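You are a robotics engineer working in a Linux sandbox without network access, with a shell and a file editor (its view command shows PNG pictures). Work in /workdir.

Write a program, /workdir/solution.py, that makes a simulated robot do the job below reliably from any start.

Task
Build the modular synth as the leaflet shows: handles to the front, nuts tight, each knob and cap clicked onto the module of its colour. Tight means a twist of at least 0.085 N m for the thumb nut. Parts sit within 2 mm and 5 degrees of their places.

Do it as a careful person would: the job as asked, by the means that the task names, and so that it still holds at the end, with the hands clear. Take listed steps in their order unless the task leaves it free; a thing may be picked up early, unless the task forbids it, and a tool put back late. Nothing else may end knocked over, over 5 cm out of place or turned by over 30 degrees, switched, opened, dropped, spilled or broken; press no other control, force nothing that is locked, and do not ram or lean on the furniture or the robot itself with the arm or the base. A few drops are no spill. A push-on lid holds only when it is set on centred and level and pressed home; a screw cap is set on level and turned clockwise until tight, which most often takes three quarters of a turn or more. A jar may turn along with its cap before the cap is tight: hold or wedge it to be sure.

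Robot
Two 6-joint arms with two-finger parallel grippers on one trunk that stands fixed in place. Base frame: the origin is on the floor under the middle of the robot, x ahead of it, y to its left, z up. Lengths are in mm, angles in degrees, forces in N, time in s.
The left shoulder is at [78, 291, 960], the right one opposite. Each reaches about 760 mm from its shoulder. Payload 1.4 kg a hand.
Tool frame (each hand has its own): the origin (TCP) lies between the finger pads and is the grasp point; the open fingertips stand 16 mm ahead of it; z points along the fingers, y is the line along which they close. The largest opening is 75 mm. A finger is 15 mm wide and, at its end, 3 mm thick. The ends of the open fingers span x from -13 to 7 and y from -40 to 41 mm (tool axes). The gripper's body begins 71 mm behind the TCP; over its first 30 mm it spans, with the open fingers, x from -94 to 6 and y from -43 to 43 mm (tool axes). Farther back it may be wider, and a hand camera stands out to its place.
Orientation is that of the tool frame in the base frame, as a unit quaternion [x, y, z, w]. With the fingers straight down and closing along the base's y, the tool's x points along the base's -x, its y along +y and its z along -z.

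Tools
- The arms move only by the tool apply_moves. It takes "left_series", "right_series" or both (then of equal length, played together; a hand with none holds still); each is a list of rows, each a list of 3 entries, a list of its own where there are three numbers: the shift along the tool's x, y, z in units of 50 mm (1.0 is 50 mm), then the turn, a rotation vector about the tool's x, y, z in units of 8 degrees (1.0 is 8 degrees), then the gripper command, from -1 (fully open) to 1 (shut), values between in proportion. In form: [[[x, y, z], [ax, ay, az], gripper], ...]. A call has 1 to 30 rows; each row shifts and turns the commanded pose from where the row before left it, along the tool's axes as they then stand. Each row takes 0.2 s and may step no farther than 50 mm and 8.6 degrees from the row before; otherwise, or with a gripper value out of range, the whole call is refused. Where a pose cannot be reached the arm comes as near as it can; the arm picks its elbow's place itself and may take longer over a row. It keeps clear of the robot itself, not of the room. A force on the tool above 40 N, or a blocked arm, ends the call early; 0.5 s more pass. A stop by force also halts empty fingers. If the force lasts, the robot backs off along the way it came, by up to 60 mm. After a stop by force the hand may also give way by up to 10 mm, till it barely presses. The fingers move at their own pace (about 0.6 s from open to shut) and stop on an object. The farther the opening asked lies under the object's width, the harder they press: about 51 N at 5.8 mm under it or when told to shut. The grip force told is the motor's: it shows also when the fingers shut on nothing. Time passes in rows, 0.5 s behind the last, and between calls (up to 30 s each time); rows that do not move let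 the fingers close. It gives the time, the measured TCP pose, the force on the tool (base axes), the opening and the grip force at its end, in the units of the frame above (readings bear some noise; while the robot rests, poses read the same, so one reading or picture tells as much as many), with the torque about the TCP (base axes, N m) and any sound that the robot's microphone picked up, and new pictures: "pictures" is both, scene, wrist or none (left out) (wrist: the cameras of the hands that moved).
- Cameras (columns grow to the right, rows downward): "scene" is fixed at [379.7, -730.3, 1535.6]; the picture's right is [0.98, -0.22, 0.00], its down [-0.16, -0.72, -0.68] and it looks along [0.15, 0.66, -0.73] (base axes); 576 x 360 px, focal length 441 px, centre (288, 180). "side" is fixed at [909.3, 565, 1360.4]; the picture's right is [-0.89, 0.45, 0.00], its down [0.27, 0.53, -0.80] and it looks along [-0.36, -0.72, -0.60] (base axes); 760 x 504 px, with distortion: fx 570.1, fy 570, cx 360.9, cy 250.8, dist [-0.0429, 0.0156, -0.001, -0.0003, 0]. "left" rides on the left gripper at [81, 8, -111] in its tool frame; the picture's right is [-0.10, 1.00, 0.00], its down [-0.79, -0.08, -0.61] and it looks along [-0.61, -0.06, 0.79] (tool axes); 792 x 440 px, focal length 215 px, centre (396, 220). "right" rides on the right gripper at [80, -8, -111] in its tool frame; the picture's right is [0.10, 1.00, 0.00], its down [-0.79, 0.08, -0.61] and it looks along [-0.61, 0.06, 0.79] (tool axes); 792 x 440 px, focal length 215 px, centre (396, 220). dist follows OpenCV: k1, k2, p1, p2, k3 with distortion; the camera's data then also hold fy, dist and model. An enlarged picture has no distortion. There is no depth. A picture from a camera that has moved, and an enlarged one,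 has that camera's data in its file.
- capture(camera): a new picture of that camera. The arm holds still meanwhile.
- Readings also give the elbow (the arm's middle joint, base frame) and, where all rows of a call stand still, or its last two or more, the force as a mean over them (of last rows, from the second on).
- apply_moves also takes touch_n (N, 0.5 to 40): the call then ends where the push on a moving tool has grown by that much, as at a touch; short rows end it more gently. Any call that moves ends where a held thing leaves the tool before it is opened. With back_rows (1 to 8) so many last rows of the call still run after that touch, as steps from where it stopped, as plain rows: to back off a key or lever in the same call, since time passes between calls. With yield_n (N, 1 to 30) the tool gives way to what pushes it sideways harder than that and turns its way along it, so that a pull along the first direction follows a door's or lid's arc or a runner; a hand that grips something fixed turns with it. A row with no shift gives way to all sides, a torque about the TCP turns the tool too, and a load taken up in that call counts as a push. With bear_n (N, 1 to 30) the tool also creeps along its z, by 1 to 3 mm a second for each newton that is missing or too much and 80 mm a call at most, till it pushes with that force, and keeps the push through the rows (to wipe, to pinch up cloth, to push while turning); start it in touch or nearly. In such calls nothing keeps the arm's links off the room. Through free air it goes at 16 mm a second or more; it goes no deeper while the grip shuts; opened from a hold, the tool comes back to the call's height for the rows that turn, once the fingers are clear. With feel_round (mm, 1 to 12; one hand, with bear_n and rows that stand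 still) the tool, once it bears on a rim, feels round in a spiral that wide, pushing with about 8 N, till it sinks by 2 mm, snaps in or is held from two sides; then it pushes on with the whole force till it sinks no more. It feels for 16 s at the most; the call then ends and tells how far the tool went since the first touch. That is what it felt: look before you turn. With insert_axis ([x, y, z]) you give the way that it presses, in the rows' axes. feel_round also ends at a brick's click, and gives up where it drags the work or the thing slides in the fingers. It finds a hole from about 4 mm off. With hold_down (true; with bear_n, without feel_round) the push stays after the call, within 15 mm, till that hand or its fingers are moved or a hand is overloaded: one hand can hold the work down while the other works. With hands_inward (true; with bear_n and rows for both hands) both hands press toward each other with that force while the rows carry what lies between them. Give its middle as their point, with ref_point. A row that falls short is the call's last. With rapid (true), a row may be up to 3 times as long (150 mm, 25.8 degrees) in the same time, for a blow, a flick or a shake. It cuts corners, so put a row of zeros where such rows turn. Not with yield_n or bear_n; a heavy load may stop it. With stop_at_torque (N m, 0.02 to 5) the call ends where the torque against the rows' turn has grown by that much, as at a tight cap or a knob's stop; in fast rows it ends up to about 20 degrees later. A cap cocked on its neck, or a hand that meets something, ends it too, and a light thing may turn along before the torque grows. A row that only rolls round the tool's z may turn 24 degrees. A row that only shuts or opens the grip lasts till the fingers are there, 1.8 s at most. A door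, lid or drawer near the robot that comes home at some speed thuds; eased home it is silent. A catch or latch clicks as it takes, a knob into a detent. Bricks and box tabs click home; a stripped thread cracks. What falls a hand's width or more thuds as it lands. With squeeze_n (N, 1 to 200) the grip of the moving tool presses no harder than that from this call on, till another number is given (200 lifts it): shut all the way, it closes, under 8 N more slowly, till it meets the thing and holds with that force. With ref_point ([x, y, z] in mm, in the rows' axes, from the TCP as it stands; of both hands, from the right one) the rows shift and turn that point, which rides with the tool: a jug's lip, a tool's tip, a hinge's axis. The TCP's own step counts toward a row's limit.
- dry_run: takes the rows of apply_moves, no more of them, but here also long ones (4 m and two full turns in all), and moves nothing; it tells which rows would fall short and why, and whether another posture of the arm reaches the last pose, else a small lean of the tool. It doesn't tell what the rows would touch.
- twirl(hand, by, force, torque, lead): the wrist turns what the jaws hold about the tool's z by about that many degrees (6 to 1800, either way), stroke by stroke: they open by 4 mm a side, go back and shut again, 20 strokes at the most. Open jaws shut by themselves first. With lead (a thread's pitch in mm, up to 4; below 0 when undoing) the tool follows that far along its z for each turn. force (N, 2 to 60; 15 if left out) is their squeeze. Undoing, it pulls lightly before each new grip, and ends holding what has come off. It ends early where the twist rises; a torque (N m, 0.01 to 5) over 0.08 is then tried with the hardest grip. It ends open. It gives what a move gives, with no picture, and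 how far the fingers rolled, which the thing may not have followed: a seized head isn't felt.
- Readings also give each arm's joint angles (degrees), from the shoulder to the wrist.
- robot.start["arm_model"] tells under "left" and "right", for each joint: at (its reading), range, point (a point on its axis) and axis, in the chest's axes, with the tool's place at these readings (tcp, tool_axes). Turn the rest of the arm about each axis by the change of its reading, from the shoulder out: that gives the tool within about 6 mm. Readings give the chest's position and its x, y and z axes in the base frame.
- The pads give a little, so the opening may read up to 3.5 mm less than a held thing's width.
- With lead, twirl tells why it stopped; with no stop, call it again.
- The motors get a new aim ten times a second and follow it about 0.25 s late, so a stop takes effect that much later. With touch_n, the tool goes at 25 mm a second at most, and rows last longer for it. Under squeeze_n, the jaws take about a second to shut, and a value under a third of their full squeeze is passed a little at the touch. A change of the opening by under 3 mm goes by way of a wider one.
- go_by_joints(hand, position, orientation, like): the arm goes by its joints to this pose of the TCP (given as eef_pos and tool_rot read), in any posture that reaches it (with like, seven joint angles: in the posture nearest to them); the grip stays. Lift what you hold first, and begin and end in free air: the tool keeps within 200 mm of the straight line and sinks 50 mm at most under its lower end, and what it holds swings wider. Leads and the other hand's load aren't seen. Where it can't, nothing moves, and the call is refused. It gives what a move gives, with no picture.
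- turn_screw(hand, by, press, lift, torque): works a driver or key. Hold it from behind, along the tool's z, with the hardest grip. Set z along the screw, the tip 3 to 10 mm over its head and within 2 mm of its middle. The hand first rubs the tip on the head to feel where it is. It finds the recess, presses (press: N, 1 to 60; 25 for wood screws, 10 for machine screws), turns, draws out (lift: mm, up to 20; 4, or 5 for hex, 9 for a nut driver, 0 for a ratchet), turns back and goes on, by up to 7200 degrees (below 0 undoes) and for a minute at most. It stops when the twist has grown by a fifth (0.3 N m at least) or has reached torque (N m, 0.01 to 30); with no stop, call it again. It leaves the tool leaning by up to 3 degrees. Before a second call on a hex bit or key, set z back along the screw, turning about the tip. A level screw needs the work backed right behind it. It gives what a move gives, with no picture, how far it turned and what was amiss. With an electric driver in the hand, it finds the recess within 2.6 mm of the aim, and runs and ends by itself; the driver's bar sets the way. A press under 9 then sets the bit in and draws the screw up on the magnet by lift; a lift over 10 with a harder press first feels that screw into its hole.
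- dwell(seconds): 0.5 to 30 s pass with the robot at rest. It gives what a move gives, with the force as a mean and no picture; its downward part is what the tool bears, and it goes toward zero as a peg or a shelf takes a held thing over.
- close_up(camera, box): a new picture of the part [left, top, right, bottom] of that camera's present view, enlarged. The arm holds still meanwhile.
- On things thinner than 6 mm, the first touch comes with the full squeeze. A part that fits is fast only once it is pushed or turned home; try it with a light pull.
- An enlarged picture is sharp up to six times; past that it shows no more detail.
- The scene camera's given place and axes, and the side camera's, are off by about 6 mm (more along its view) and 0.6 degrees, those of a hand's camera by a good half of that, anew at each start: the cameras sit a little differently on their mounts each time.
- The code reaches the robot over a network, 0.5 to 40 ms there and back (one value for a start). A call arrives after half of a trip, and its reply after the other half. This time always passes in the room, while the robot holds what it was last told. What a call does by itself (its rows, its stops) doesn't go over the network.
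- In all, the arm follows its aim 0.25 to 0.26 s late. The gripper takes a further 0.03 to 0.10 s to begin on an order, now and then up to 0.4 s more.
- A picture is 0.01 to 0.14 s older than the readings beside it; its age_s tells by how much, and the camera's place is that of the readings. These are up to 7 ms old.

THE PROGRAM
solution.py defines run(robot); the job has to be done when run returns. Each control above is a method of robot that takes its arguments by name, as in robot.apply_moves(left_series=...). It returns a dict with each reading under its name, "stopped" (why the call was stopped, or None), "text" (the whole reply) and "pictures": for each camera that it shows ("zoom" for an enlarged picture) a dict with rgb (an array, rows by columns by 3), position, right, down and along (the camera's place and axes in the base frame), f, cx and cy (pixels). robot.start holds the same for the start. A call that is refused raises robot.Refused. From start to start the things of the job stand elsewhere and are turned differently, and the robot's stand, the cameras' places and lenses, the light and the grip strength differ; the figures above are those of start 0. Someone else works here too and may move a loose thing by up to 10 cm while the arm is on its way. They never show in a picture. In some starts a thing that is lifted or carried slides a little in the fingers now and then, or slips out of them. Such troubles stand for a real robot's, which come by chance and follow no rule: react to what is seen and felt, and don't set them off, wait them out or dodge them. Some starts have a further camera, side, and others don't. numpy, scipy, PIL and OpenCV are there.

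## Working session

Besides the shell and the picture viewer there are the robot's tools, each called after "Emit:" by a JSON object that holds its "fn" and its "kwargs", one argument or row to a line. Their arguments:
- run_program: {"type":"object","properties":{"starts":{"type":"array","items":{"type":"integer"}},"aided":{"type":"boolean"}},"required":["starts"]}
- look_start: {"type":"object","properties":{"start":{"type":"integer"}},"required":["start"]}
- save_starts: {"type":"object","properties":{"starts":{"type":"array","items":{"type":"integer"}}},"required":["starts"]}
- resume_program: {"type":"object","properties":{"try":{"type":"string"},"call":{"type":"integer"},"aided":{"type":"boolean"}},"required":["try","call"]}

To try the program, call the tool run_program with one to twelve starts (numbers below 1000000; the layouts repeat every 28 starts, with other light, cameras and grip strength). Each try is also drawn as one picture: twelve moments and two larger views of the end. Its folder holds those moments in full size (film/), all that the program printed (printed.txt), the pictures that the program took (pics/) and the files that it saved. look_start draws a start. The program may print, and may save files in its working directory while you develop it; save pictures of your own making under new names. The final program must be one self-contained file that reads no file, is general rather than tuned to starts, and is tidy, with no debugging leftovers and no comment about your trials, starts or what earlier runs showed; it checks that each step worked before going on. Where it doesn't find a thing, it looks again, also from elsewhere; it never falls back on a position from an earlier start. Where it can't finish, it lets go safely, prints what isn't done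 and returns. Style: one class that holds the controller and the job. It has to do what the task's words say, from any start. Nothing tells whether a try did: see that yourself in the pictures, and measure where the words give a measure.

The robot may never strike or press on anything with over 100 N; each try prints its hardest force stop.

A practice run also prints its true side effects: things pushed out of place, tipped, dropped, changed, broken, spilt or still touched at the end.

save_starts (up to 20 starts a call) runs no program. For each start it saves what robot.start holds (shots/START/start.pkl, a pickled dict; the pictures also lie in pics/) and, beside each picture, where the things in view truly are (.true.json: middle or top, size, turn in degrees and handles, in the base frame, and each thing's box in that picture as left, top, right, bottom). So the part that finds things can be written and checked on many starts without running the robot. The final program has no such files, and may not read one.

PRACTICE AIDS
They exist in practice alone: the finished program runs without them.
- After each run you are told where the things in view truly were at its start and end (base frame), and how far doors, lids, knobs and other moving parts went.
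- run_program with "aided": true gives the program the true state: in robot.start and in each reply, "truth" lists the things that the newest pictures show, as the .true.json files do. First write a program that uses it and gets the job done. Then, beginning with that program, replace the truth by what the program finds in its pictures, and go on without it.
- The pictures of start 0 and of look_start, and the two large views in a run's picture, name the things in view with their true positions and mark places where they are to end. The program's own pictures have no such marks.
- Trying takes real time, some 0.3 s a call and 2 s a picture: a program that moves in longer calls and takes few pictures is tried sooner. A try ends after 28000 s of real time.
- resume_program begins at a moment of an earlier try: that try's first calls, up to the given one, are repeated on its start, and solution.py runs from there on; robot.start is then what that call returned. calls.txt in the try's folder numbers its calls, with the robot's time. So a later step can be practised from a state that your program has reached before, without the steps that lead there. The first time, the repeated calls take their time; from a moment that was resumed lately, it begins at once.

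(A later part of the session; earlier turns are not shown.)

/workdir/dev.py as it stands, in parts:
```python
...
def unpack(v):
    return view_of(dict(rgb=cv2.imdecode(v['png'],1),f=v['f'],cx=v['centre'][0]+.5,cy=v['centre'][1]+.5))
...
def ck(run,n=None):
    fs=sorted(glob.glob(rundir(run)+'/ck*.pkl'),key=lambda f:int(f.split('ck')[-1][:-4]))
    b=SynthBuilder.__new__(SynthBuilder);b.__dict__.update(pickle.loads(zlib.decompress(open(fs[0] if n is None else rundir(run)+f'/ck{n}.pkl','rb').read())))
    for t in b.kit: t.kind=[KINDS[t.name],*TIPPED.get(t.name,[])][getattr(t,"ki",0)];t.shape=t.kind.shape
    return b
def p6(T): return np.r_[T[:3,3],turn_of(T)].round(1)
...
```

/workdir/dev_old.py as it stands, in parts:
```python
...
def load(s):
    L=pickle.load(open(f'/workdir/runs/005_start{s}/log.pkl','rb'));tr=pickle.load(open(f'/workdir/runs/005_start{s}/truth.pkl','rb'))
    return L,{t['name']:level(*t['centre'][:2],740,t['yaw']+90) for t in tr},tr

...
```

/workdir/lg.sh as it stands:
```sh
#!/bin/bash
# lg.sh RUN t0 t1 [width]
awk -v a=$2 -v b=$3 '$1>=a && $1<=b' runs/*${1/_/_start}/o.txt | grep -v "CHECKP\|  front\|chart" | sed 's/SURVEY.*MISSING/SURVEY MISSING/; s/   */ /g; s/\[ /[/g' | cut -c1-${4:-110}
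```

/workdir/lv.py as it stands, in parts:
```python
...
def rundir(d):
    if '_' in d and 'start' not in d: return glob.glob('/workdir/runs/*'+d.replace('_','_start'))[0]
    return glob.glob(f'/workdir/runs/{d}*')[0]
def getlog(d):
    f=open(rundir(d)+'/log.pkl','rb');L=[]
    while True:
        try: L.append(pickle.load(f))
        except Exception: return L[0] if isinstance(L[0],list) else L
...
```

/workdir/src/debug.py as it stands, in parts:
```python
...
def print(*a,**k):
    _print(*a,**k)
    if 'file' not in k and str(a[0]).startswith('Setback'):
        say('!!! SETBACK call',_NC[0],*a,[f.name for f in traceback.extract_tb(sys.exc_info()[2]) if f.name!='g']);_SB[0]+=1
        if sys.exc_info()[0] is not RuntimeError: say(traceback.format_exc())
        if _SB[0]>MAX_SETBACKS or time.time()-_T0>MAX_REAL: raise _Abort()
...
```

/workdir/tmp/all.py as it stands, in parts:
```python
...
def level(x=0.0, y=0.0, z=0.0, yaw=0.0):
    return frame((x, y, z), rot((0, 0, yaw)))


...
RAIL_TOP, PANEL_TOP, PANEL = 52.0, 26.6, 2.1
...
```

Emit:
{"fn": "run_program", "kwargs": {
  "starts": [11,40,41],
  "aided": true
}}

```text
start 11: the program ran to its end; ended at 1690 s after 2691 calls; force stops 0; side effects: none; picture: runs/028_start11/film.png
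truly, at the start (base frame, mm): synth case middle [486.0, 12.0, 770.0], turned 173.0 degrees; power board middle [318.0, 28.0, 747.0], turned -88.0 degrees; oscillator module middle [576.0, 341.0, 763.0], turned -97.0 degrees; filter module middle [541.0, -243.0, 763.0], turned -104.0 degrees; envelope module middle [622.0, 228.0, 763.0], turned -72.0 degrees; mixer module middle [484.0, -126.0, 763.0], turned -85.0 degrees; thumb nut middle [425.0, -235.0, 747.0], turned 170.0 degrees; thumb nut middle [428.0, 171.0, 747.0], turned 148.0 degrees; thumb nut middle [298.0, 188.0, 747.0], turned 73.0 degrees; thumb nut middle [505.0, 187.0, 747.0], turned 122.0 degrees; knob middle [332.0, -108.0, 748.0], turned -43.0 degrees; knob middle [381.0, -219.0, 748.0], turned -95.0 degrees; knob middle [341.0, -166.0, 748.0], turned -60.0 degrees; knob middle [355.0, 260.0, 748.0], turned -69.0 degrees; knob middle [447.0, 258.0, 748.0], turned -91.0 degrees; knob middle [388.0, -149.0, 748.0], turned -71.0 degrees
truly, at the end (base frame, mm): synth case middle [484.0, 12.0, 770.0], turned 172.0 degrees; power board middle [484.0, 11.0, 758.0], turned -8.0 degrees; oscillator module middle [559.0, 1.0, 790.0], turned 171.0 degrees; filter module middle [541.0, -243.0, 763.0], turned -104.0 degrees; envelope module middle [622.0, 228.0, 763.0], turned -72.0 degrees; mixer module middle [409.0, 23.0, 790.0], turned 172.0 degrees; thumb nut middle [288.0, 289.0, 747.0], turned -166.0 degrees; thumb nut middle [428.0, 171.0, 747.0], turned 148.0 degrees; thumb nut middle [551.0, -60.0, 801.0], turned -8.0 degrees; thumb nut middle [505.0, 187.0, 747.0], turned 122.0 degrees; knob middle [555.0, -25.0, 804.0], turned -65.0 degrees; knob middle [294.0, 409.0, 749.0], turned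 102.0 degrees; knob middle [341.0, -165.0, 748.0], turned -64.0 degrees; knob middle [355.0, 260.0, 748.0], turned -69.0 degrees; knob middle [447.0, 258.0, 748.0], turned -91.0 degrees; knob middle [379.0, -141.0, 748.0], turned -69.0 degrees
Setback: INJECTED tip.
Setback: INJECTED tip.
Setback: the right arm was stopped: stopped in row 11 (right hand): the held thing left the tool; the commanded pose is now the measured one.
Setback: no hand can bring the cap to its seat.
Setback: no hand can bring the cap to its seat.
Setback: no hand can bring the cap to its seat.
Setback: the red knob is not seen where it was expected.
Setback: no red knob is found.
Setback: no red knob is found.
Setback: no red knob is found.
Setback: no hand can bring the cap to its seat.
Setback: no hand can bring the cap to its seat.

start 40: the program ran to its end; ended at 1693 s after 1503 calls; force stops 0; side effects: none; picture: runs/028_start40/film.png
truly, at the start (base frame, mm): synth case middle [583.0, -125.0, 770.0], turned -87.0 degrees; power board middle [420.0, -76.0, 747.0], turned 89.0 degrees; oscillator module middle [618.0, 191.0, 763.0], turned -113.0 degrees; filter module middle [608.0, -396.0, 763.0], turned -88.0 degrees; envelope module middle [618.0, 64.0, 763.0], turned -117.0 degrees; mixer module middle [592.0, -323.0, 763.0], turned -92.0 degrees; thumb nut middle [479.0, -192.0, 747.0], turned 72.0 degrees; thumb nut middle [394.0, 59.0, 747.0], turned 73.0 degrees; thumb nut middle [520.0, 103.0, 747.0], turned 80.0 degrees; thumb nut middle [508.0, 33.0, 747.0], turned 100.0 degrees; knob middle [478.0, -319.0, 748.0], turned -91.0 degrees; knob middle [450.0, -414.0, 748.0], turned -120.0 degrees; knob middle [482.0, -369.0, 748.0], turned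 -85.0 degrees; knob middle [476.0, 169.0, 748.0], turned -60.0 degrees; knob middle [473.0, 43.0, 748.0], turned 14.0 degrees; knob middle [434.0, -276.0, 748.0], turned -101.0 degrees
truly, at the end (base frame, mm): synth case middle [453.0, -88.0, 770.0], turned -92.0 degrees; power board middle [453.0, -89.0, 758.0], turned 87.0 degrees; oscillator module middle [457.0, -12.0, 790.0], turned -93.0 degrees; filter module middle [453.0, -64.0, 790.0], turned -92.0 degrees; envelope module middle [452.0, -114.0, 790.0], turned -92.0 degrees; mixer module middle [450.0, -164.0, 790.0], turned -92.0 degrees; thumb nut middle [517.0, -15.0, 801.0], turned 38.0 degrees; thumb nut middle [511.0, -167.0, 801.0], turned -154.0 degrees; thumb nut middle [513.0, -116.0, 801.0], turned 49.0 degrees; thumb nut middle [515.0, -66.0, 801.0], turned 53.0 degrees; knob middle [483.0, -13.0, 804.0], turned -64.0 degrees; knob middle [445.0, -11.0, 804.0], turned -138.0 degrees; knob middle [479.0, -65.0, 804.0], turned -42.0 degrees; knob middle [441.0, -63.0, 804.0], turned -93.0 degrees; knob middle [440.0, -114.0, 804.0], turned 11.0 degrees; knob middle [478.0, -115.0, 804.0], turned -73.0 degrees
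Setback: the hand doesn't get to the case.
Setback: the hand doesn't get to the nut.
Setback: the case is not seen where it was expected.
The synth is built.

start 41: the program ran to its end; ended at 1562 s after 1355 calls; force stops 0; side effects: none; picture: runs/028_start41/film.png
truly, at the start (base frame, mm): synth case middle [562.0, 35.0, 770.0], turned -79.0 degrees; power board middle [390.0, 63.0, 747.0], turned 109.0 degrees; oscillator module middle [562.0, 312.0, 763.0], turned -114.0 degrees; filter module middle [567.0, -232.0, 763.0], turned -95.0 degrees; envelope module middle [571.0, 215.0, 763.0], turned -86.0 degrees; mixer module middle [650.0, -138.0, 763.0], turned -91.0 degrees; thumb nut middle [335.0, -72.0, 747.0], turned 89.0 degrees; thumb nut middle [334.0, 254.0, 747.0], turned 59.0 degrees; thumb nut middle [354.0, 180.0, 747.0], turned 108.0 degrees; thumb nut middle [404.0, 282.0, 747.0], turned 175.0 degrees; knob middle [353.0, -134.0, 748.0], turned -98.0 degrees; knob middle [393.0, -114.0, 748.0], turned -123.0 degrees; knob middle [467.0, -159.0, 748.0], turned -57.0 degrees; knob middle [438.0, 277.0, 748.0], turned -100.0 degrees; knob middle [443.0, 232.0, 748.0], turned -106.0 degrees; knob middle [424.0, -155.0, 748.0], turned -88.0 degrees
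truly, at the end (base frame, mm): synth case middle [413.0, 48.0, 770.0], turned -75.0 degrees; power board middle [414.0, 47.0, 758.0], turned 105.0 degrees; oscillator module middle [394.0, 121.0, 790.0], turned -75.0 degrees; filter module middle [408.0, 72.0, 790.0], turned -75.0 degrees; envelope module middle [421.0, 23.0, 790.0], turned -75.0 degrees; mixer module middle [434.0, -26.0, 790.0], turned -75.0 degrees; thumb nut middle [492.0, -10.0, 801.0], turned 80.0 degrees; thumb nut middle [466.0, 88.0, 801.0], turned -2.0 degrees; thumb nut middle [479.0, 39.0, 801.0], turned 115.0 degrees; thumb nut middle [453.0, 137.0, 801.0], turned 139.0 degrees; knob middle [419.0, 127.0, 804.0], turned -53.0 degrees; knob middle [382.0, 118.0, 804.0], turned -92.0 degrees; knob middle [396.0, 69.0, 804.0], turned -27.0 degrees; knob middle [433.0, 79.0, 804.0], turned -130.0 degrees; knob middle [446.0, 30.0, 804.0], turned -136.0 degrees; knob middle [409.0, 20.0, 804.0], turned -72.0 degrees
Setback: the case is not seen where it was expected.
The synth is built.
```

```bash
cd /workdir; python ov.py 028_40 028_41 028_11
```

```text
##### 028_40x35
  56 survey missing []
56 CASE: 43.8 [580.9 -137.9 2.4] -> [438 -100 2.4] ('right', '[-32 -109 53] h-0 <board r h89 l-8 e75> v0.7e116 <yellow l h-45 l12 e67> v-0.4e106 <nut l h-30 l16 e58> v-1.0e97 <nut r h0 l12 e93> v-1.1e99 <case r h3 l12 e60>x
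217 board: <board r h-90 l12 e121> v-0.9e85[0.5 -0.2][0.3 0.1]
257 red: <red l h-23 l16 e55> v-1.0e76[0.5 0.5][0.3 0 ]
304 blue: <blue r h2 l12 e55> v-0.6e92[0.6 0.2][0.3 0 ]
346 yellow: <yellow l h-27 l24 e55> v-1.5e50[0.5 0.3][0.4 0 ]
391 white: <white r h-2 l12 e70> v1.1e109[1.3 2.1]x[1.2 1.5]
438 nut: <nut r h0 l20 e109> v5.9e57[1.8 6.6]
  !!! 479 c538 the hand doesnt get to the case [ mount _insert1 insert hover] v-0.2e75
  495 survey missing []
495 nut: <nut r h-0 l20 e74> v1.7e59[0.4 3.5] Sr8l28:[0.4 4.2] 6 6 9 8 10 9 8 8 6 8 9 10 7 4 10 9 9 6 8 11 -8T0.2 LT0.23/18[-40.2:22 -43.5:15 -46.5:20 -49.0:21 -51.6:32 -53.4:4 -0.6:-4][0.6 -0.4]
720 nut: <nut r h135 l-8 e62> v3.2e61[0.3 4 ] Sr11l12:[0.9 4.5] 4 7 8 5 6 4 8 5 8 7 7 8 6 2 -21T1.0 LT0.22/7[-7.3:9 -10.0:15 -13.1:21 -15.4:22 -18.6:27 -20.2:7 -0.7:-5][0.6 0.7]
907 nut: <nut r h45 l16 e48> v3.7e63[0.2 4.5] Sr11l20:[0.5 4.6] 5 5 5 10 4 6 5 10 9 6 5 8 9 6 -24T0.6 LT0.21/2[0.1:1 -1.9:21 -4.5:25 -5.9:8 -0.2:-3][0.6 0.4]
1096 nut:
  !!! 1110 c985 the hand doesnt get to the nut [ mount fetch pick grasp straddle hover]
  1131 survey missing []
1131 nut: <nut r h15 l33 e42> v4.2e100[1 5.2] Sr11l12:[0.1 5.2] 8 6 7 8 8 4 4 9 7 10 5 8 4 12 -13T1.6 LT0.23/4[2.6:-5 -0.6:16 -3.9:9 -6.6:17 -9.2:24 -10.6:3 -0.5:-7][0.1 0.5]
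1315 red knob: <red r h-0 l16 e103> SNAP v0.3e65
1357 red knob: <red r h60 l12 e98>x6
  !!! 1374 c1193 the case is not seen where it was expected [ mount _insert1 insert track find_on_host track] v-1.1e119
  1409 survey missing []
1409 red knob: <red r h-0 l12 e120>x6 SNAP v-0.6e71
1457 blue knob: <blue r h-15 l12 e94> SNAP v-1.2e71
1490 blue knob: <blue l h-15 l20 e101> SNAP v-0.6e62
1528 yellow knob: <yellow r h-0 l12 e111> SNAP v-0.3e80
1573 yellow knob: <yellow r h45 l12 e54> SNAP v-1.0e93
1612 cap: <cap r h15 l20 e44> v-0.9e100[0.9 0.4] SNAP p10
1652 cap: <cap r h-41 l12 e78> v0.1e101[0.8 1 ] SNAP p10
1693 END calls 1503 real 2200
##### 028_41x61
  59 survey missing []
59 CASE: 20.1 [560.4 33.9 11.3] -> [406 40 11.3] ('left', '[-32 109 53] h-0 l12 <board l h-71 l12 e99> v1.0e115 <nut r h45 l12 e114> v0.5e117 <case l h12 l12 e69>x
154 board: <board l h30 l12 e116> v-0.9e89[0.9 -0.1][0.4 0 ]
184 red: <red l h-24 l12 e79> v-0.3e113[0.2 0.6][0.2 0 ]
223 blue: <blue r h-5 l12 e76> v0.3e71[1 1.9]x[1.5 1.3]
272 yellow: <yellow l h-86 l12 e71> v-0.3e88[0.8 0.8][0.5 0.1]
320 white: <white r h-1 l24 e50> v-1.6e107[0.9 0.1][0.3 0 ]
370 nut: <nut l h0 l12 e119> v3.2e90[0.4 4.1] Sl11l12:[0.2 4 ] 8 7 3 6 6 6 7 7 7 7 5 8 11 20 LT0.22/4[-0.1:3 -2.2:12 -5.3:11 -7.9:14 -10.9:28 -12.0:5 -1.8:-5][0.2 0.1]
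554 nut: <nut r h-0 l20 e125> v2.2e65[0.6 3.8] Sr9l24:[0.2 4.5] 10 8 7 9 6 5 10 7 9 5 10 5 8 6 7 11 7 13 -21T1.1 LT0.23/4[0.3:1 -2.2:3 -5.3:7 -7.9:19 -10.3:25 -12.0:8 -1.0:-8][0.2 0.7]
783 nut: <nut l h-0 l12 e136> v3.1e78[0.6 4.2] Sl11l12:[0.3 4.3] 4 7 6 8 5 6 6 8 8 6 8 4 3 -1T1.2 LT0.21/3[0.3:6 -1.6:19 -4.7:20 -7.2:27 -8.9:6 -1.4:-5][0.4 0.3]
956 nut: <nut l h-75 l16 e128> v4.0e69[1 4.4] Sl11l16:[0.7 4.7] 7 6 5 6 5 10 4 7 8 9 3 6 8 7 -22T1.0 LT0.22/5[-1.7:15 -4.8:12 -7.9:13 -10.5:22 -13.2:23 -14.8:7 -2.1:-6]xxx
  !!! 1138 c954 the case is not seen where it was expected [ mount inspect find_on_host track]
  1167 survey missing []
1167 nut: Sl11l16:[0.7 0.5] -24T0.6 LT0.25/8[-11.4:13 -15.1:10 -17.6:9 -20.3:21 -22.9:26 -24.1:4 -2.2:-1]x[0.8 0.3]
1213 red knob: <red l h-60 l17 e55> SNAP v-0.3e103
1254 red knob: <red r h30 l20 e117> v10.1e58[2.9 11.6] SNAP v0.1e59
1307 blue knob: <blue l h0 l12 e108> SNAP v-1.5e86
1349 blue knob: <blue r h15 l12 e91> SNAP v-0.6e59
1384 yellow knob: <yellow l h0 l12 e106> SNAP v-0.9e73
1424 yellow knob: <yellow r h30 l12 e104> SNAP v-0.8e70
1472 cap: <cap r h-3 l12 e116> v0.9e65[0.6 1.1] p10 SNAP p14
1511 cap: <cap l h-5 l16 e120> v0.4e59[0.2 1.4] SNAP p10
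1562 END calls 1355 real 2058
##### 028_11x85
  61 survey missing []
61 CASE: 14.5 [459.1 22.2 -96.3] -> [459.1 22.2 -96.3] None
61 board: <board l h-88 l16 e112> v5.4e62[2.3 6.8] v-0.9e63[0.6 -0.1][0.5 0 ]
109 red: <red l h84 l28 e78> v-1.4e59[0.5 0.1][0.3 0.1]
148 white: <white r h96 l16 e99> v-2.1e57[1.3 0.3][1.3 0 ]
198 red knob: <red r h15 l24 e140>
219 NOTE #185
  !!! 219 c365 INJECTED tip [_ mount _insert1]xxxxx
  227 survey missing []
227 red knob: <red~1 r h-45 l44 e145> v6.1e91x28
  271 survey missing [] <red~2 r h30 l-35 e88> v2.2e66xxxxx
  308 survey missing [] <red~1 r h90 l44 e71> v6.4e106xxxx
  353 survey missing [] <red~2 r h-33 l-28 e114> v-2.4e135xxxxx
  387 survey missing [] <red~1 l h-60 l44 e61> v3.3e91x342
  537 survey missing ['red knob'] <red r h60 l24 e137> SNAP v-1.0e52
577 nut: <nut r h15 l24 e129>
597 NOTE #702
  !!! 597 c896 INJECTED tip [_ mount _insert1]x436
  722 survey missing []
722 nut: <nut~2 r h0 l12 e108> v-1.2e127 <nut~2 l h-90 l44 e120>x v2.2e101x168
  812 survey missing [] <nut r h75 l20 e58>x v6.9e53[2 7.4] v2.4e54[0.5 4.2] Sr8l28:[0.9 4.5] 6 4 6 7 8 10 8 8 10 10 8 8 4 8 6 10 10 8 8 5 9 -19T0.4 LT0.23/1[0.3:4 -1.1:25 -2.7:11 -0.1:-3][0.9 0.6]
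1040 cap: <cap r h-7 l12 e110>
  !!! 1056 c1422 the right arm was stopped: the held thing left the tool [_ mount _insert1 _move1 move send insist]x8
  1064 survey missing []
1064 cap:
  !!! 1064 c1432 no hand can bring the cap to its seat [_ mount fetch insist]
  1076 survey missing []
1076 cap:
  !!! 1076 c1441 no hand can bring the cap to its seat [_ mount fetch insist]
  1087 survey missing []
1087 cap:
  !!! 1087 c1450 no hand can bring the cap to its seat [_ mount fetch insist]
1097 red knob: <red~2 l h-0 l-35 e88> v-1.1e77xxxxx
  1133 survey missing [] <red~1 l h-0 l44 e76> v1.2e93xxx
  1164 survey missing []xxx
  !!! 1172 c1509 the red knob is not seen where it was expected [_ mount fetch shift pick grasp straddle track]x367
  1287 survey missing ['red knob']
1287 red knob:
  !!! 1287 c1808 no red knob is found [_ mount fetch insist]x371
  1416 survey missing ['red knob']
1416 red knob:
  !!! 1416 c2100 no red knob is found [_ mount fetch insist]x373
  1533 survey missing ['red knob']
1533 red knob:
  !!! 1533 c2398 no red knob is found [_ mount fetch insist]
1551 cap:
  !!! 1551 c2402 no hand can bring the cap to its seat [_ mount fetch insist]x370
  1685 survey missing ['red knob']
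1685 cap:
  !!! 1685 c2691 no hand can bring the cap to its seat [_ mount fetch insist]
1685 ABORT
1685 END calls 2691 real 2900
```

```bash
cd /workdir; ./lg.sh 028_40 415 438; echo; ./lg.sh 028_41 250 272; echo; ./lg.sh 028_40 1370 1374;  ./lg.sh 028_41 1136 1138
```

```text
416 #177 r case sh 0.91 n 1829 sur 0.7 d [0.9 0.1 0.5 0.1 -0. -0.1]
416 #178 r white module sh 0.95 n 372 sur 0.2 d [0.2 0. -0.2 -0. 0. 0. ]
419 #179 r case sh 0.92 n 1879 sur 1.9 d [-0.5 -0.3 -1.3 0. 0.1 -0.1]
421 #180 r case sh 0.93 n 5074 sur 0.3 d [0.1 0.2 -0.1 -0. 0. 0. ]
423 #181 r case sh 0.92 n 5149 sur 1.9 d [0.4 0.5 1.1 0.2 -0.1 0. ]
425 #182 r case sh 0.93 n 5180 sur 1.2 d [-0.5 0.6 0.4 0. 0. 0.1]
427 #183 r case sh 0.93 n 5148 sur 0.4 d [-0.3 0.1 0.1 0. -0. 0. ]
427 #184 r white module sh 0.95 n 375 sur 0.2 d [0.1 0. -0.1 -0. 0. 0. ]
432 lowered 1.1 [0.2 -0.2] r [399. -173. 817.] h-3 l12 F [0.8, -0.1, 6.7] Tz 0.0 w 13.5 elb 109.0
432 #185 r case sh 0.93 n 4818 sur 1.8 d [0.1 -1.3 -1.3 -0.2 0. -0.1]
432 #186 r white module sh 0.94 n 365 sur 0.3 d [0.3 -0. -0.2 -0. -0. 0. ]
432 misfit [1.3 2.1]
438 #187 r case sh 0.82 n 2093 sur 1.2 d [1. 0.7 0.5 0.1 -0. 0.1]
438 #188 r white module BAD sh 0.92 n 676 sur 5.1 d [0.1 1. 1.5 1.8 -0.3 -0.1]
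438 #189 r white module sh 0.92 n 647 sur 0.6 d [0.1 1.1 1.4 2. -0.3 -0.1]
438 misfit [1.2 1.5]
438 misfit [1.2 1.5]
438 === MOUNT nut [61.25 76.3 ]
438 PLAN nut [518. 91.] 2.3 left [516. 92. 761.] h-30 l24 rest None
438 PLAN nut [435. 80.] 0.9 right [434. 79. 761.] h30 l20 rest None
438 PLAN nut [473. -292.] 0.9 right [471. -292. 761.] h-0 l20 rest None
438 PLAN nut [392. 48.] 2.4 left [391. 50. 761.] h-75 l24 rest None

250 #159 r case sh 0.89 n 3469 sur 2.2 d [-1.4 1.3 0.6 0.1 0. 0.2]
252 #160 r case sh 0.89 n 3461 sur 2.0 d [0.2 0.6 1.2 0.1 -0. -0.1]
254 #161 r case sh 0.89 n 3486 sur 0.9 d [-0.4 0.2 0.7 0.1 0. 0. ]
256 #162 r case sh 0.90 n 3285 sur 2.0 d [-1.1 0. -0.9 -0.1 0.1 0.1]
258 #163 r case sh 0.90 n 3320 sur 1.3 d [0.4 0.7 0.1 0.1 -0.1 0.1]
260 #164 r case sh 0.90 n 3279 sur 1.0 d [-0.2 -0.1 0.8 0. -0. -0.1]
260 #165 r blue module sh 0.97 n 436 sur 0.3 d [-0.1 0. 0.1 0. 0. -0. ]
266 lowered 0.3 [-0.4 0.1] r [356. 57. 817.] h16 l12 F [1.3, 1.8, 12.4] Tz 0.02 w 13.3 elb 71.0
266 #166 r case sh 0.91 n 3157 sur 1.7 d [-0.5 -0.7 -1.5 -0.1 0.1 0. ]
266 #167 r blue module sh 0.94 n 414 sur 0.8 d [0.1 0.2 0.2 0.2 -0.1 0. ]
266 misfit [1. 1.9]
272 #168 r case sh 0.77 n 4080 sur 2.3 d [-0.4 1.7 1.6 -0.1 -0.1 -0. ]
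272 #169 r blue module BAD sh 0.97 n 593 sur 5.3 d [-0.5 1.3 1.5 2. 0.5 -0.1]
272 #170 r blue module sh 0.98 n 577 sur 0.6 d [-0.5 1.3 1.3 2.2 0.6 -0.1]
272 misfit [1.5 1.3]
272 misfit [1.5 1.3]
272 === MOUNT yellow module [0. -25.43]
272 PLAN yellow module [567. 214.] 0.2 left [520. 211. 790.] h-86 l12 rest None

1370 #416 r red knob sh 0.96 n 76 sur 0.3 d [-0.3 -0.1 0.2 -0.1 -0.2 0. ]
1374 #417 r case BAD sh 0.59 n 2845 sur 3.8 d [1.2 -1.1 -1.5 0.7 -0.6 -0.1]
1374 #418 r case BAD sh 0.61 n 2946 sur 2.8 d [1.7 -1.1 -1. 0.6 -0.8 0.1]
1374 #419 r case BAD sh 0.60 n 2921 sur 2.3 d [2.2 -0.5 -0.8 0.8 -1. 0.1]
1374 #420 r case BAD sh 0.60 n 2940 sur 2.3 d [2.3 -0.3 -0.6 0.8 -1. 0.2]
1374 #421 r case BAD sh 0.61 n 2982 sur 2.4 d [2.5 -0. -0.4 0.9 -1.2 0.2]
1374 #422 r case BAD sh 0.61 n 2974 sur 2.2 d [2.7 0.3 -0.2 1. -1.3 0.2]
1374 !!! SETBACK call 1193 Setback: the case is not seen where it was expected. ['attempt', 'mount', '_insert1
1138 #352 l case BAD sh 0.61 n 2904 sur 1.7 d [0.1 -0.5 1.7 -0.1 0.2 -0.2]
1138 #353 l case BAD sh 0.61 n 2867 sur 1.1 d [0.1 -0.5 1.4 -0.1 0.2 -0.2]
1138 #354 l case BAD sh 0.61 n 2879 sur 0.6 d [-0.3 -0.3 1. -0.1 0.3 -0.2]
1138 !!! SETBACK call 954 Setback: the case is not seen where it was expected. ['attempt', 'mount', 'inspect',
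```

```bash
cd /workdir; python - <<'EOF'
exec(open('dev.py').read())
ims=[]
for r,i,k in (('028_41',170,0),('028_41',352,0),('028_40',189,0),('028_40',417,0)):
    e=getlog(r)[i];im=unpack(e['views'][k]).rgb.copy()
    for j,P,H in e['marks']:
        if j==k:
            for p,h in zip(P,H): cv2.circle(im,tuple(int(round(a*16)) for a in p),12,(0,255,0) if h else (255,0,255),-1,cv2.LINE_AA,4)
    ims.append(im)
cv2.imwrite('tmp/a.png',np.vstack([np.hstack(ims[:2]),np.hstack(ims[2:])])[...,::-1])
for r in ('028_40','028_41'):
    for f in sorted(glob.glob(rundir(r)+'/ck*.pkl'),key=lambda f:int(f.split('ck')[-1][:-4]))[5:]:
        n=int(f.split('ck')[-1][:-4]);b=ck(r,n)
        print(r,n,*[p6(level(z=-PANEL_TOP)@inv(s.seat)@s.part.local@level(z=PANEL_TOP)) for s in b.steps[1:5] if s.part])
EOF
```

```text
028_40 419 [ 0.   0.3  0.  -0.  -0.  -0. ] [ 0.2 -0.2  0.  -0.  -0.   0. ] [ 0.2 -0.4  0.  -0.   0.   0. ]
028_40 468 [ 0.   0.3  0.  -0.  -0.  -0. ] [ 0.2 -0.2  0.  -0.  -0.   0. ] [ 0.2 -0.4  0.  -0.   0.   0. ] [ 0.   0.2  1.3  2.  -0.2 -0.1]
028_40 553 [ 0.   0.3  0.  -0.  -0.  -0. ] [ 0.2 -0.2  0.  -0.  -0.   0. ] [ 0.2 -0.4  0.  -0.   0.   0. ] [ 0.   0.2  1.3  2.  -0.2 -0.1]
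028_40 716 [ 0.   0.3  0.  -0.  -0.  -0. ] [ 0.2 -0.2  0.  -0.  -0.   0. ] [ 0.2 -0.4  0.  -0.   0.   0. ] [ 0.   0.2  1.3  2.  -0.2 -0.1]
028_40 841 [ 0.   0.3  0.  -0.  -0.  -0. ] [ 0.2 -0.2  0.  -0.  -0.   0. ] [ 0.2 -0.4  0.  -0.  -0.   0. ] [-0.   0.2  1.3  2.  -0.2 -0.1]
028_40 971 [ 0.   0.3  0.  -0.  -0.  -0. ] [ 0.2 -0.2  0.  -0.  -0.   0. ] [ 0.2 -0.4  0.  -0.  -0.   0. ] [-0.   0.2  1.3  2.  -0.2 -0.1]
028_40 996 [ 0.   0.3  0.  -0.  -0.  -0. ] [ 0.2 -0.2  0.  -0.  -0.   0. ] [ 0.2 -0.4  0.  -0.  -0.   0. ] [-0.   0.2  1.3  2.  -0.2 -0.1]
028_40 1105 [ 0.   0.3  0.  -0.  -0.  -0. ] [ 0.2 -0.2  0.  -0.  -0.   0. ] [ 0.2 -0.4  0.  -0.  -0.   0. ] [-0.   0.2  1.3  2.  -0.2 -0.1]
028_40 1157 [ 0.2 -0.1 -0.  -0.1 -0.  -0.6] [ 0.2 -0.2  0.  -0.  -0.   0. ] [ 0.2 -0.4  0.  -0.  -0.   0. ] [-0.   0.2  1.3  2.  -0.2 -0.1]
028_40 1209 [ 0.2 -0.1 -0.  -0.1 -0.  -0.6] [ 0.2 -0.2  0.  -0.  -0.   0. ] [ 0.2 -0.4  0.  -0.  -0.   0. ] [-0.   0.2  1.3  2.  -0.2 -0.1]
028_40 1265 [ 0.1 -0.2 -0.  -0.2  0.2 -0.8] [ 0.2 -0.2  0.  -0.  -0.   0. ] [ 0.2 -0.4  0.  -0.  -0.   0. ] [-0.   0.2  1.3  2.  -0.2 -0.1]
028_40 1304 [ 0.1 -0.2 -0.  -0.2  0.2 -0.8] [-0.9 -1.   0.  -0.   0.2  0.1] [ 0.2 -0.4  0.  -0.  -0.   0. ] [-0.   0.2  1.3  2.  -0.2 -0.1]
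028_40 1337 [ 0.1 -0.2 -0.  -0.2  0.2 -0.8] [-1.  -1.3  0.1 -0.1  0.2 -0.1] [ 0.2 -0.4  0.  -0.  -0.   0. ] [-0.   0.2  1.3  2.  -0.2 -0.1]
028_40 1381 [ 0.1 -0.2 -0.  -0.2  0.2 -0.8] [-1.  -1.3  0.1 -0.1  0.2 -0.1] [ 0.3 -0.3  0.   0.   0.   0.1] [-0.   0.2  1.3  2.  -0.2 -0.1]
028_40 1426 [ 0.1 -0.2 -0.  -0.2  0.2 -0.7] [-1.  -1.3  0.1 -0.1  0.2 -0.1] [ 0.3 -0.6  0.1 -0.   0.1  0.1] [-0.   0.2  1.3  2.  -0.2 -0.1]
028_40 1465 [ 0.1 -0.2 -0.  -0.2  0.2 -0.7] [-1.  -1.3  0.1 -0.1  0.2 -0.1] [ 0.3 -0.7  0.1 -0.   0.1  0.1] [-1.1 -0.5  1.2  0.8 -0.1  0. ]
028_41 422 [-0.1 -0.   0.  -0.  -0.  -0.1] [-0.1  0.4  1.2  2.2 -0.1 -0.1] [ 0.3 -0.4  0.  -0.  -0.1 -0. ]
028_41 476 [-0.1 -0.   0.  -0.  -0.  -0.1] [-0.1  0.4  1.3  2.2 -0.  -0.1] [ 0.3 -0.4  0.  -0.  -0.1 -0. ] [-0.1  0.1 -0.   0.  -0.   0.2]
028_41 594 [-0.1 -0.   0.  -0.  -0.  -0.1] [-0.1  0.4  1.3  2.2 -0.1 -0.1] [ 0.3 -0.4  0.  -0.  -0.1 -0. ] [-0.1  0.1 -0.   0.  -0.   0.2]
028_41 729 [-0.1 -0.   0.  -0.  -0.  -0.1] [-0.1  0.4  1.2  2.2 -0.1 -0.1] [ 0.3 -0.4  0.  -0.  -0.1 -0. ] [-0.1  0.1 -0.   0.  -0.   0.2]
028_41 838 [-0.1 -0.   0.  -0.  -0.  -0.1] [-0.1  0.4  1.3  2.2 -0.1 -0.1] [ 0.3 -0.4  0.  -0.  -0.1 -0. ] [-0.1  0.1 -0.   0.  -0.   0.2]
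028_41 967 [-0.1 -0.   0.  -0.  -0.  -0.1] [-0.1  0.4  1.3  2.2 -0.1 -0.1] [ 0.3 -0.4  0.  -0.  -0.1 -0. ] [-0.1  0.1 -0.   0.  -0.   0.2]
028_41 1012 [-0.1 -0.   0.  -0.  -0.  -0.1] [-0.1  0.4  1.3  2.2 -0.1 -0.1] [ 0.3 -0.4  0.  -0.  -0.1 -0. ] [-0.1  0.1 -0.   0.  -0.   0.2]
028_41 1053 [-0.1 -0.2  0.   0.  -0.  -0.1] [-0.1  0.4  1.3  2.2 -0.1 -0.1] [ 0.3 -0.4  0.  -0.  -0.1 -0. ] [-0.1  0.1 -0.   0.  -0.   0.2]
028_41 1116 [ 0.9  0.7  0.3  0.  -0.  -0.1] [-0.1  0.4  1.3  2.2 -0.1 -0.1] [ 0.3 -0.4  0.  -0.  -0.1 -0. ] [-0.1  0.1 -0.   0.  -0.   0.2]
028_41 1157 [ 0.9  0.7  0.3  0.  -0.  -0.1] [ 0.4  0.3  1.1  1.3 -0.  -0.1] [ 0.3 -0.4  0.  -0.  -0.1 -0. ] [-0.1  0.1 -0.   0.  -0.   0.2]
028_41 1187 [ 0.9  0.7  0.3  0.  -0.  -0.1] [ 0.8  0.4  1.5  1.3 -0.2 -0.2] [ 0.3 -0.4  0.  -0.  -0.1 -0. ] [-0.1  0.1 -0.   0.  -0.   0.2]
028_41 1227 [ 0.9  0.7  0.3  0.  -0.  -0.1] [ 0.8  0.4  1.5  1.3 -0.2 -0.2] [ 0.5  0.2  0.   0.   0.  -0. ] [-0.1  0.1 -0.   0.  -0.   0.2]
028_41 1275 [ 0.9  0.7  0.3  0.  -0.  -0.1] [ 0.8  0.4  1.5  1.3 -0.2 -0.2] [ 0.3  0.3  0.   0.1  0.  -0.1] [-0.1  0.1 -0.   0.  -0.   0.2]
028_41 1315 [ 0.9  0.7  0.3  0.  -0.  -0.1] [ 0.8  0.4  1.5  1.3 -0.2 -0.2] [ 0.3  0.3  0.   0.1  0.  -0.1] [ 0.3  0.3  0.   0.   0.1 -0.1]
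```

View /workdir/tmp/a.png

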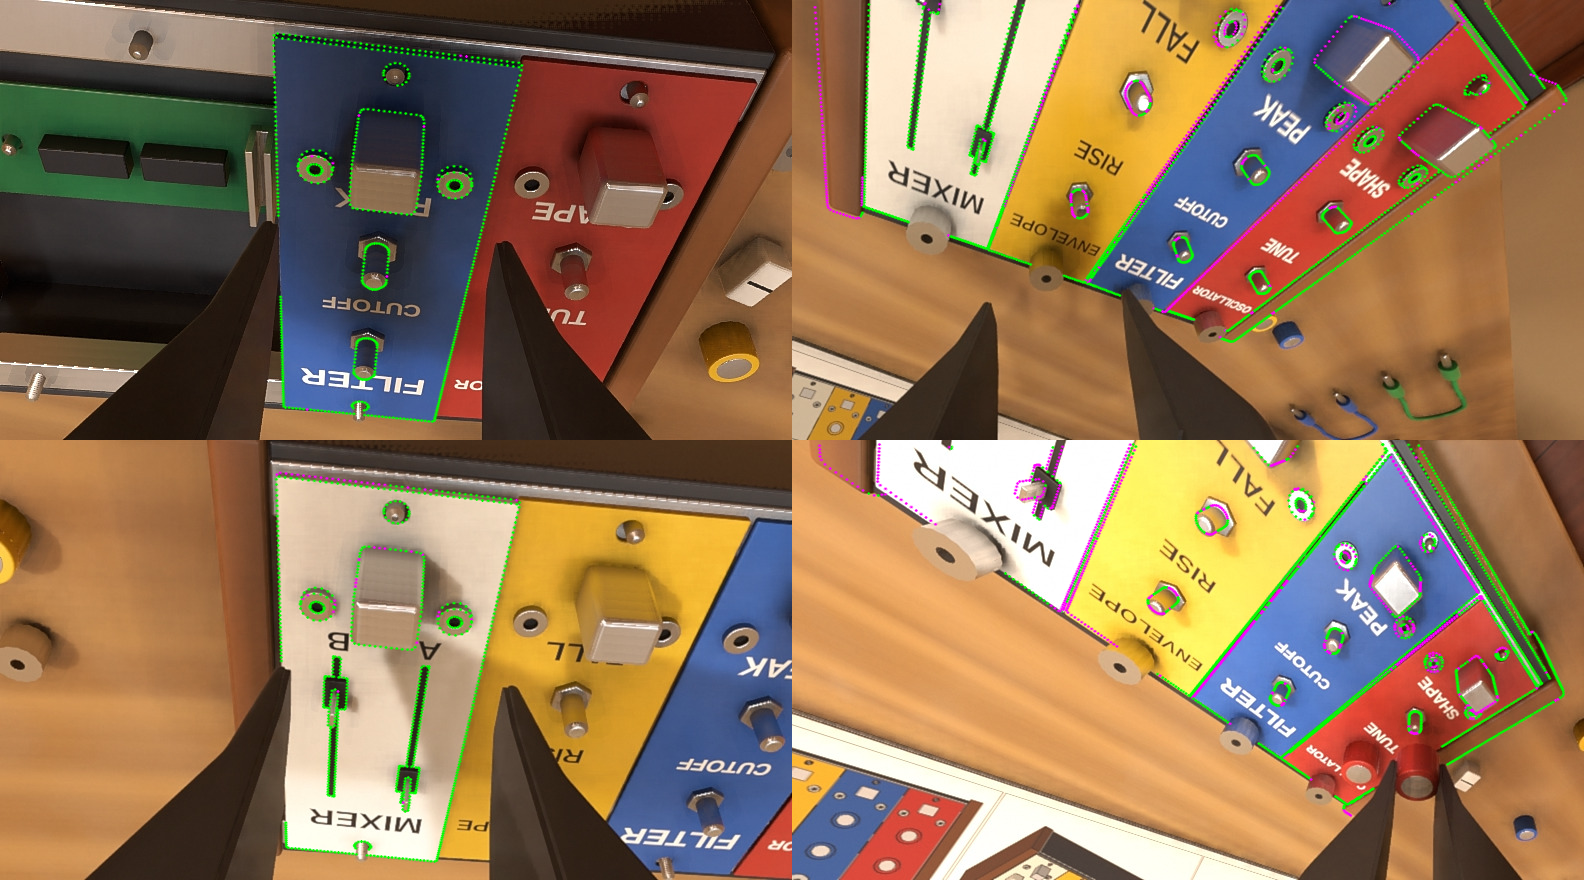

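```bash
cd /workdir; cat > tmp/calls.py <<'EOF'
exec(open('dev.py').read())
C=pickle.load(open(rundir(sys.argv[1])+'/calls.pkl','rb'))
for c in C:
    if float(sys.argv[2])<=c['t']<=float(sys.argv[3]): print(f"{c['t']:.1f}",c['hand'][0],c['tool'][:3,3].round(1),'q',c['q'].round(1),'lead',(c['aim']-c['q']).round(2),'F',c['w'][:3].round(1),c['width'])
EOF
./lg.sh 028_40 455 479 | grep -v "nut sh"; python tmp/calls.py 028_40 463 479 | sed 's/  */ /g'; ./lg.sh 028_40 1096 1110; python tmp/calls.py 028_40 1100 1110 | sed 's/  */ /g'
```

```text
455 #196 r case sh 0.87 n 2698 sur 1.6 d [-0.1 0.9 0.7 0.1 -0.1 0.1]
458 #197 r case sh 0.88 n 2512 sur 2.0 d [-0.4 0.9 0.8 0.2 -0.1 0.1]
459 #198 r case sh 0.89 n 2413 sur 1.5 d [-0.6 0. -0.8 0. -0.1 0. ]
461 #199 r case sh 0.87 n 2585 sur 0.8 d [0.1 0.5 0. 0. -0. 0.1]
463 #200 r case sh 0.88 n 2495 sur 0.6 d [-0.4 -0. -0.1 -0. -0. 0. ]
466 lowered 5.9 [0.5 1.4] r [518. -26. 821.] h27 l21 F [4.0, 2.3, 9.3] Tz -0.03 w 13.4 elb 57.0
466 #202 r case sh 0.89 n 2435 sur 1.3 d [0. -0.1 -1.2 0. -0. 0. ]
466 misfit [1.8 6.6]
469 #204 r case sh 0.89 n 2529 sur 2.0 d [0.9 0.2 1.1 0.1 -0.2 -0. ]
470 #206 r case sh 0.89 n 2433 sur 1.2 d [-0.7 -0.3 -0.4 -0.1 0. -0.1]
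472 #207 r case sh 0.89 n 2434 sur 0.9 d [0.4 0.1 0.3 0. -0.1 -0. ]
473 #208 r case sh 0.88 n 2557 sur 1.4 d [0.4 -0.5 0.5 0.1 -0.1 0. ]
475 #209 r case sh 0.89 n 2673 sur 1.5 d [-0. 0.6 0.4 0.2 -0.1 -0. ]
477 #210 r case sh 0.73 n 1929 sur 4.2 d [-2. -1. -1.9 -0. 0.2 -0. ]
479 #211 r case sh 0.88 n 2646 sur 3.3 d [1.5 1. 1.3 0.1 -0.1 0.1]
479 !!! SETBACK call 538 Setback: the hand doesn't get to the case. ['attempt', 'mount', '_insert1', 'insert',
465.1 r [517.5 -26.3 821.7] q [31.6 56.8 56.5 44.4 0.6 -6.9] lead [-0.15 0.2 0.54 -0.7 0.29 0.49] F [-1.2 -0.7 1.7] 13.4
466.1 r [517.9 -26.2 820.8] q [31.6 56.6 57. 43.8 0.6 -6.9] lead [-0.23 0.5 0.34 -0.64 -0.02 0.31] F [4. 2.3 9.3] 13.4
468.6 r [517.3 -27.3 839.1] q [31.5 55.9 54.4 47.5 0.5 -6.9] lead [-0.22 -0.14 0.1 0.23 -0.11 0.26] F [-3.5 -1.4 -1.1] 13.4
470.4 r [518.2 -26.6 827.5] q [31.5 56.8 55.1 45.9 0.5 -6.9] lead [-0.24 -0.02 0.9 -1. -0.24 0.29] F [-0.2 0.1 2.1] 13.4
471.9 r [518.8 -26.6 828.4] q [31.5 56.7 55.2 45.8 0.5 -6.9] lead [-0.21 -0.55 1.07 -0.97 -0.37 0.21] F [1.4 2.1 0.1] 13.4
473.4 r [517.1 -28.8 824.6] q [31.4 56.7 56. 45.4 0.6 -6.8] lead [-0.08 -0.51 0.05 -0.53 -0.59 0.06] F [ 5.2 4.1 -0.3] 13.4
475.0 r [515.5 -30. 824.6] q [31.4 56.1 56.9 45.1 0.4 -6.9] lead [-0.02 -0.03 -1.29 0.35 -0.51 0.09] F [ 8.9 4.9 -0.9] 13.4
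476.6 r [519.3 -28.1 828.9] q [31.4 56.2 55.9 45.2 0.4 -6.9] lead [ 0.05 0.42 -0.45 0.98 -0.09 0.04] F [-7.4 -4.2 0.1] 13.4
478.6 r [515.5 -30.3 826.3] q [31.4 56.2 56.7 45.6 0.3 -6.9] lead [ 0.11 -0.29 0.28 -0.08 0.34 -0.13] F [ 7.1 4.8 -0.1] 13.4
1096 #348 r case sh 0.73 n 3955 sur 1.5 d [-0.4 0.5 0.4 0.1 0.3 0.6]
1096 #349 r nut sh 0.98 n 172 sur 1.0 d [0.3 -0.4 -0. 0.1 -0.1 -0. ]
1096 misfit [0.6 0.4]
1096 misfit [0.6 0.4]
1096 === MOUNT nut [61.25 -25.43]
1096 PLAN nut [518. 91.] 5.1 right [514. 90. 760.] h15 l32 rest None
1103 #350 r nut sh 0.96 n 168 sur 1.4 d [-0. 2.6 0.5 -0.2 0.2 0. ]
1105 #351 r nut sh 0.98 n 174 sur 1.4 d [-1.2 0.6 0.6 -0.1 0. 0.1]
1106 #352 r nut sh 0.98 n 173 sur 3.2 d [-0.2 -0. 2.2 -0. -0. 0. ]
1107 #353 r nut sh 0.96 n 172 sur 2.3 d [-0.7 -0.4 -1.2 -0. 0. 0. ]
1108 #354 r nut sh 0.98 n 172 sur 2.4 d [0.1 0.3 1.5 -0.1 -0. 0. ]
1109 #355 r nut sh 0.96 n 174 sur 0.4 d [-0.3 0.1 0.1 -0. 0.1 0. ]
1110 #356 r nut sh 0.96 n 172 sur 1.2 d [-0.3 -0.1 -0.7 -0.1 0.1 0. ]
1110 !!! SETBACK call 985 Setback: the hand doesn't get to the nut. ['attempt', 'mount', 'fetch', 'pick', 'gra
1102.8 r [515.6 92.3 806.2] q [ 43.4 70. 36.8 42.2 -12. -26.9] lead [ 0.12 -0.59 2.27 -2.16 -0.79 -0.91] F [1. 0.9 2.2] 32.9
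1104.6 r [512.2 90.5 768.8] q [ 43.6 72. 41. 36.9 -12. -27.4] lead [ 0.2 0.03 -1.01 0.38 -0.95 -0.63] F [3.3 1.1 1. ] 32.9
1105.9 r [512.3 91.3 773.4] q [ 43.7 71.5 41. 37.1 -12.1 -27.6] lead [ 0.21 -0.07 -1.5 1.52 -0.88 -0.53] F [ 1. 0.1 -2.7] 32.9
1107.1 r [515. 92.6 781.3] q [ 43.7 71.3 39.5 38.2 -12.5 -27.6] lead [ 0.13 0.65 -0.46 0.81 -0.47 -0.15] F [-7.9 -7.3 -0.2] 32.9
1108.2 r [511.7 89.2 771.4] q [ 43.7 71.7 40.9 37.6 -12.5 -27.5] lead [ 0.13 0. -0.44 -0.21 -0.21 0.03] F [ 7.3 6.3 -2.6] 32.9
1109.4 r [516.6 94.2 781.1] q [ 43.7 71.6 39.1 38. -12.5 -27.5] lead [ 0.07 -0.17 0.37 0.5 -0. 0.15] F [ 5.4 5.4 -0.2] 32.9
```

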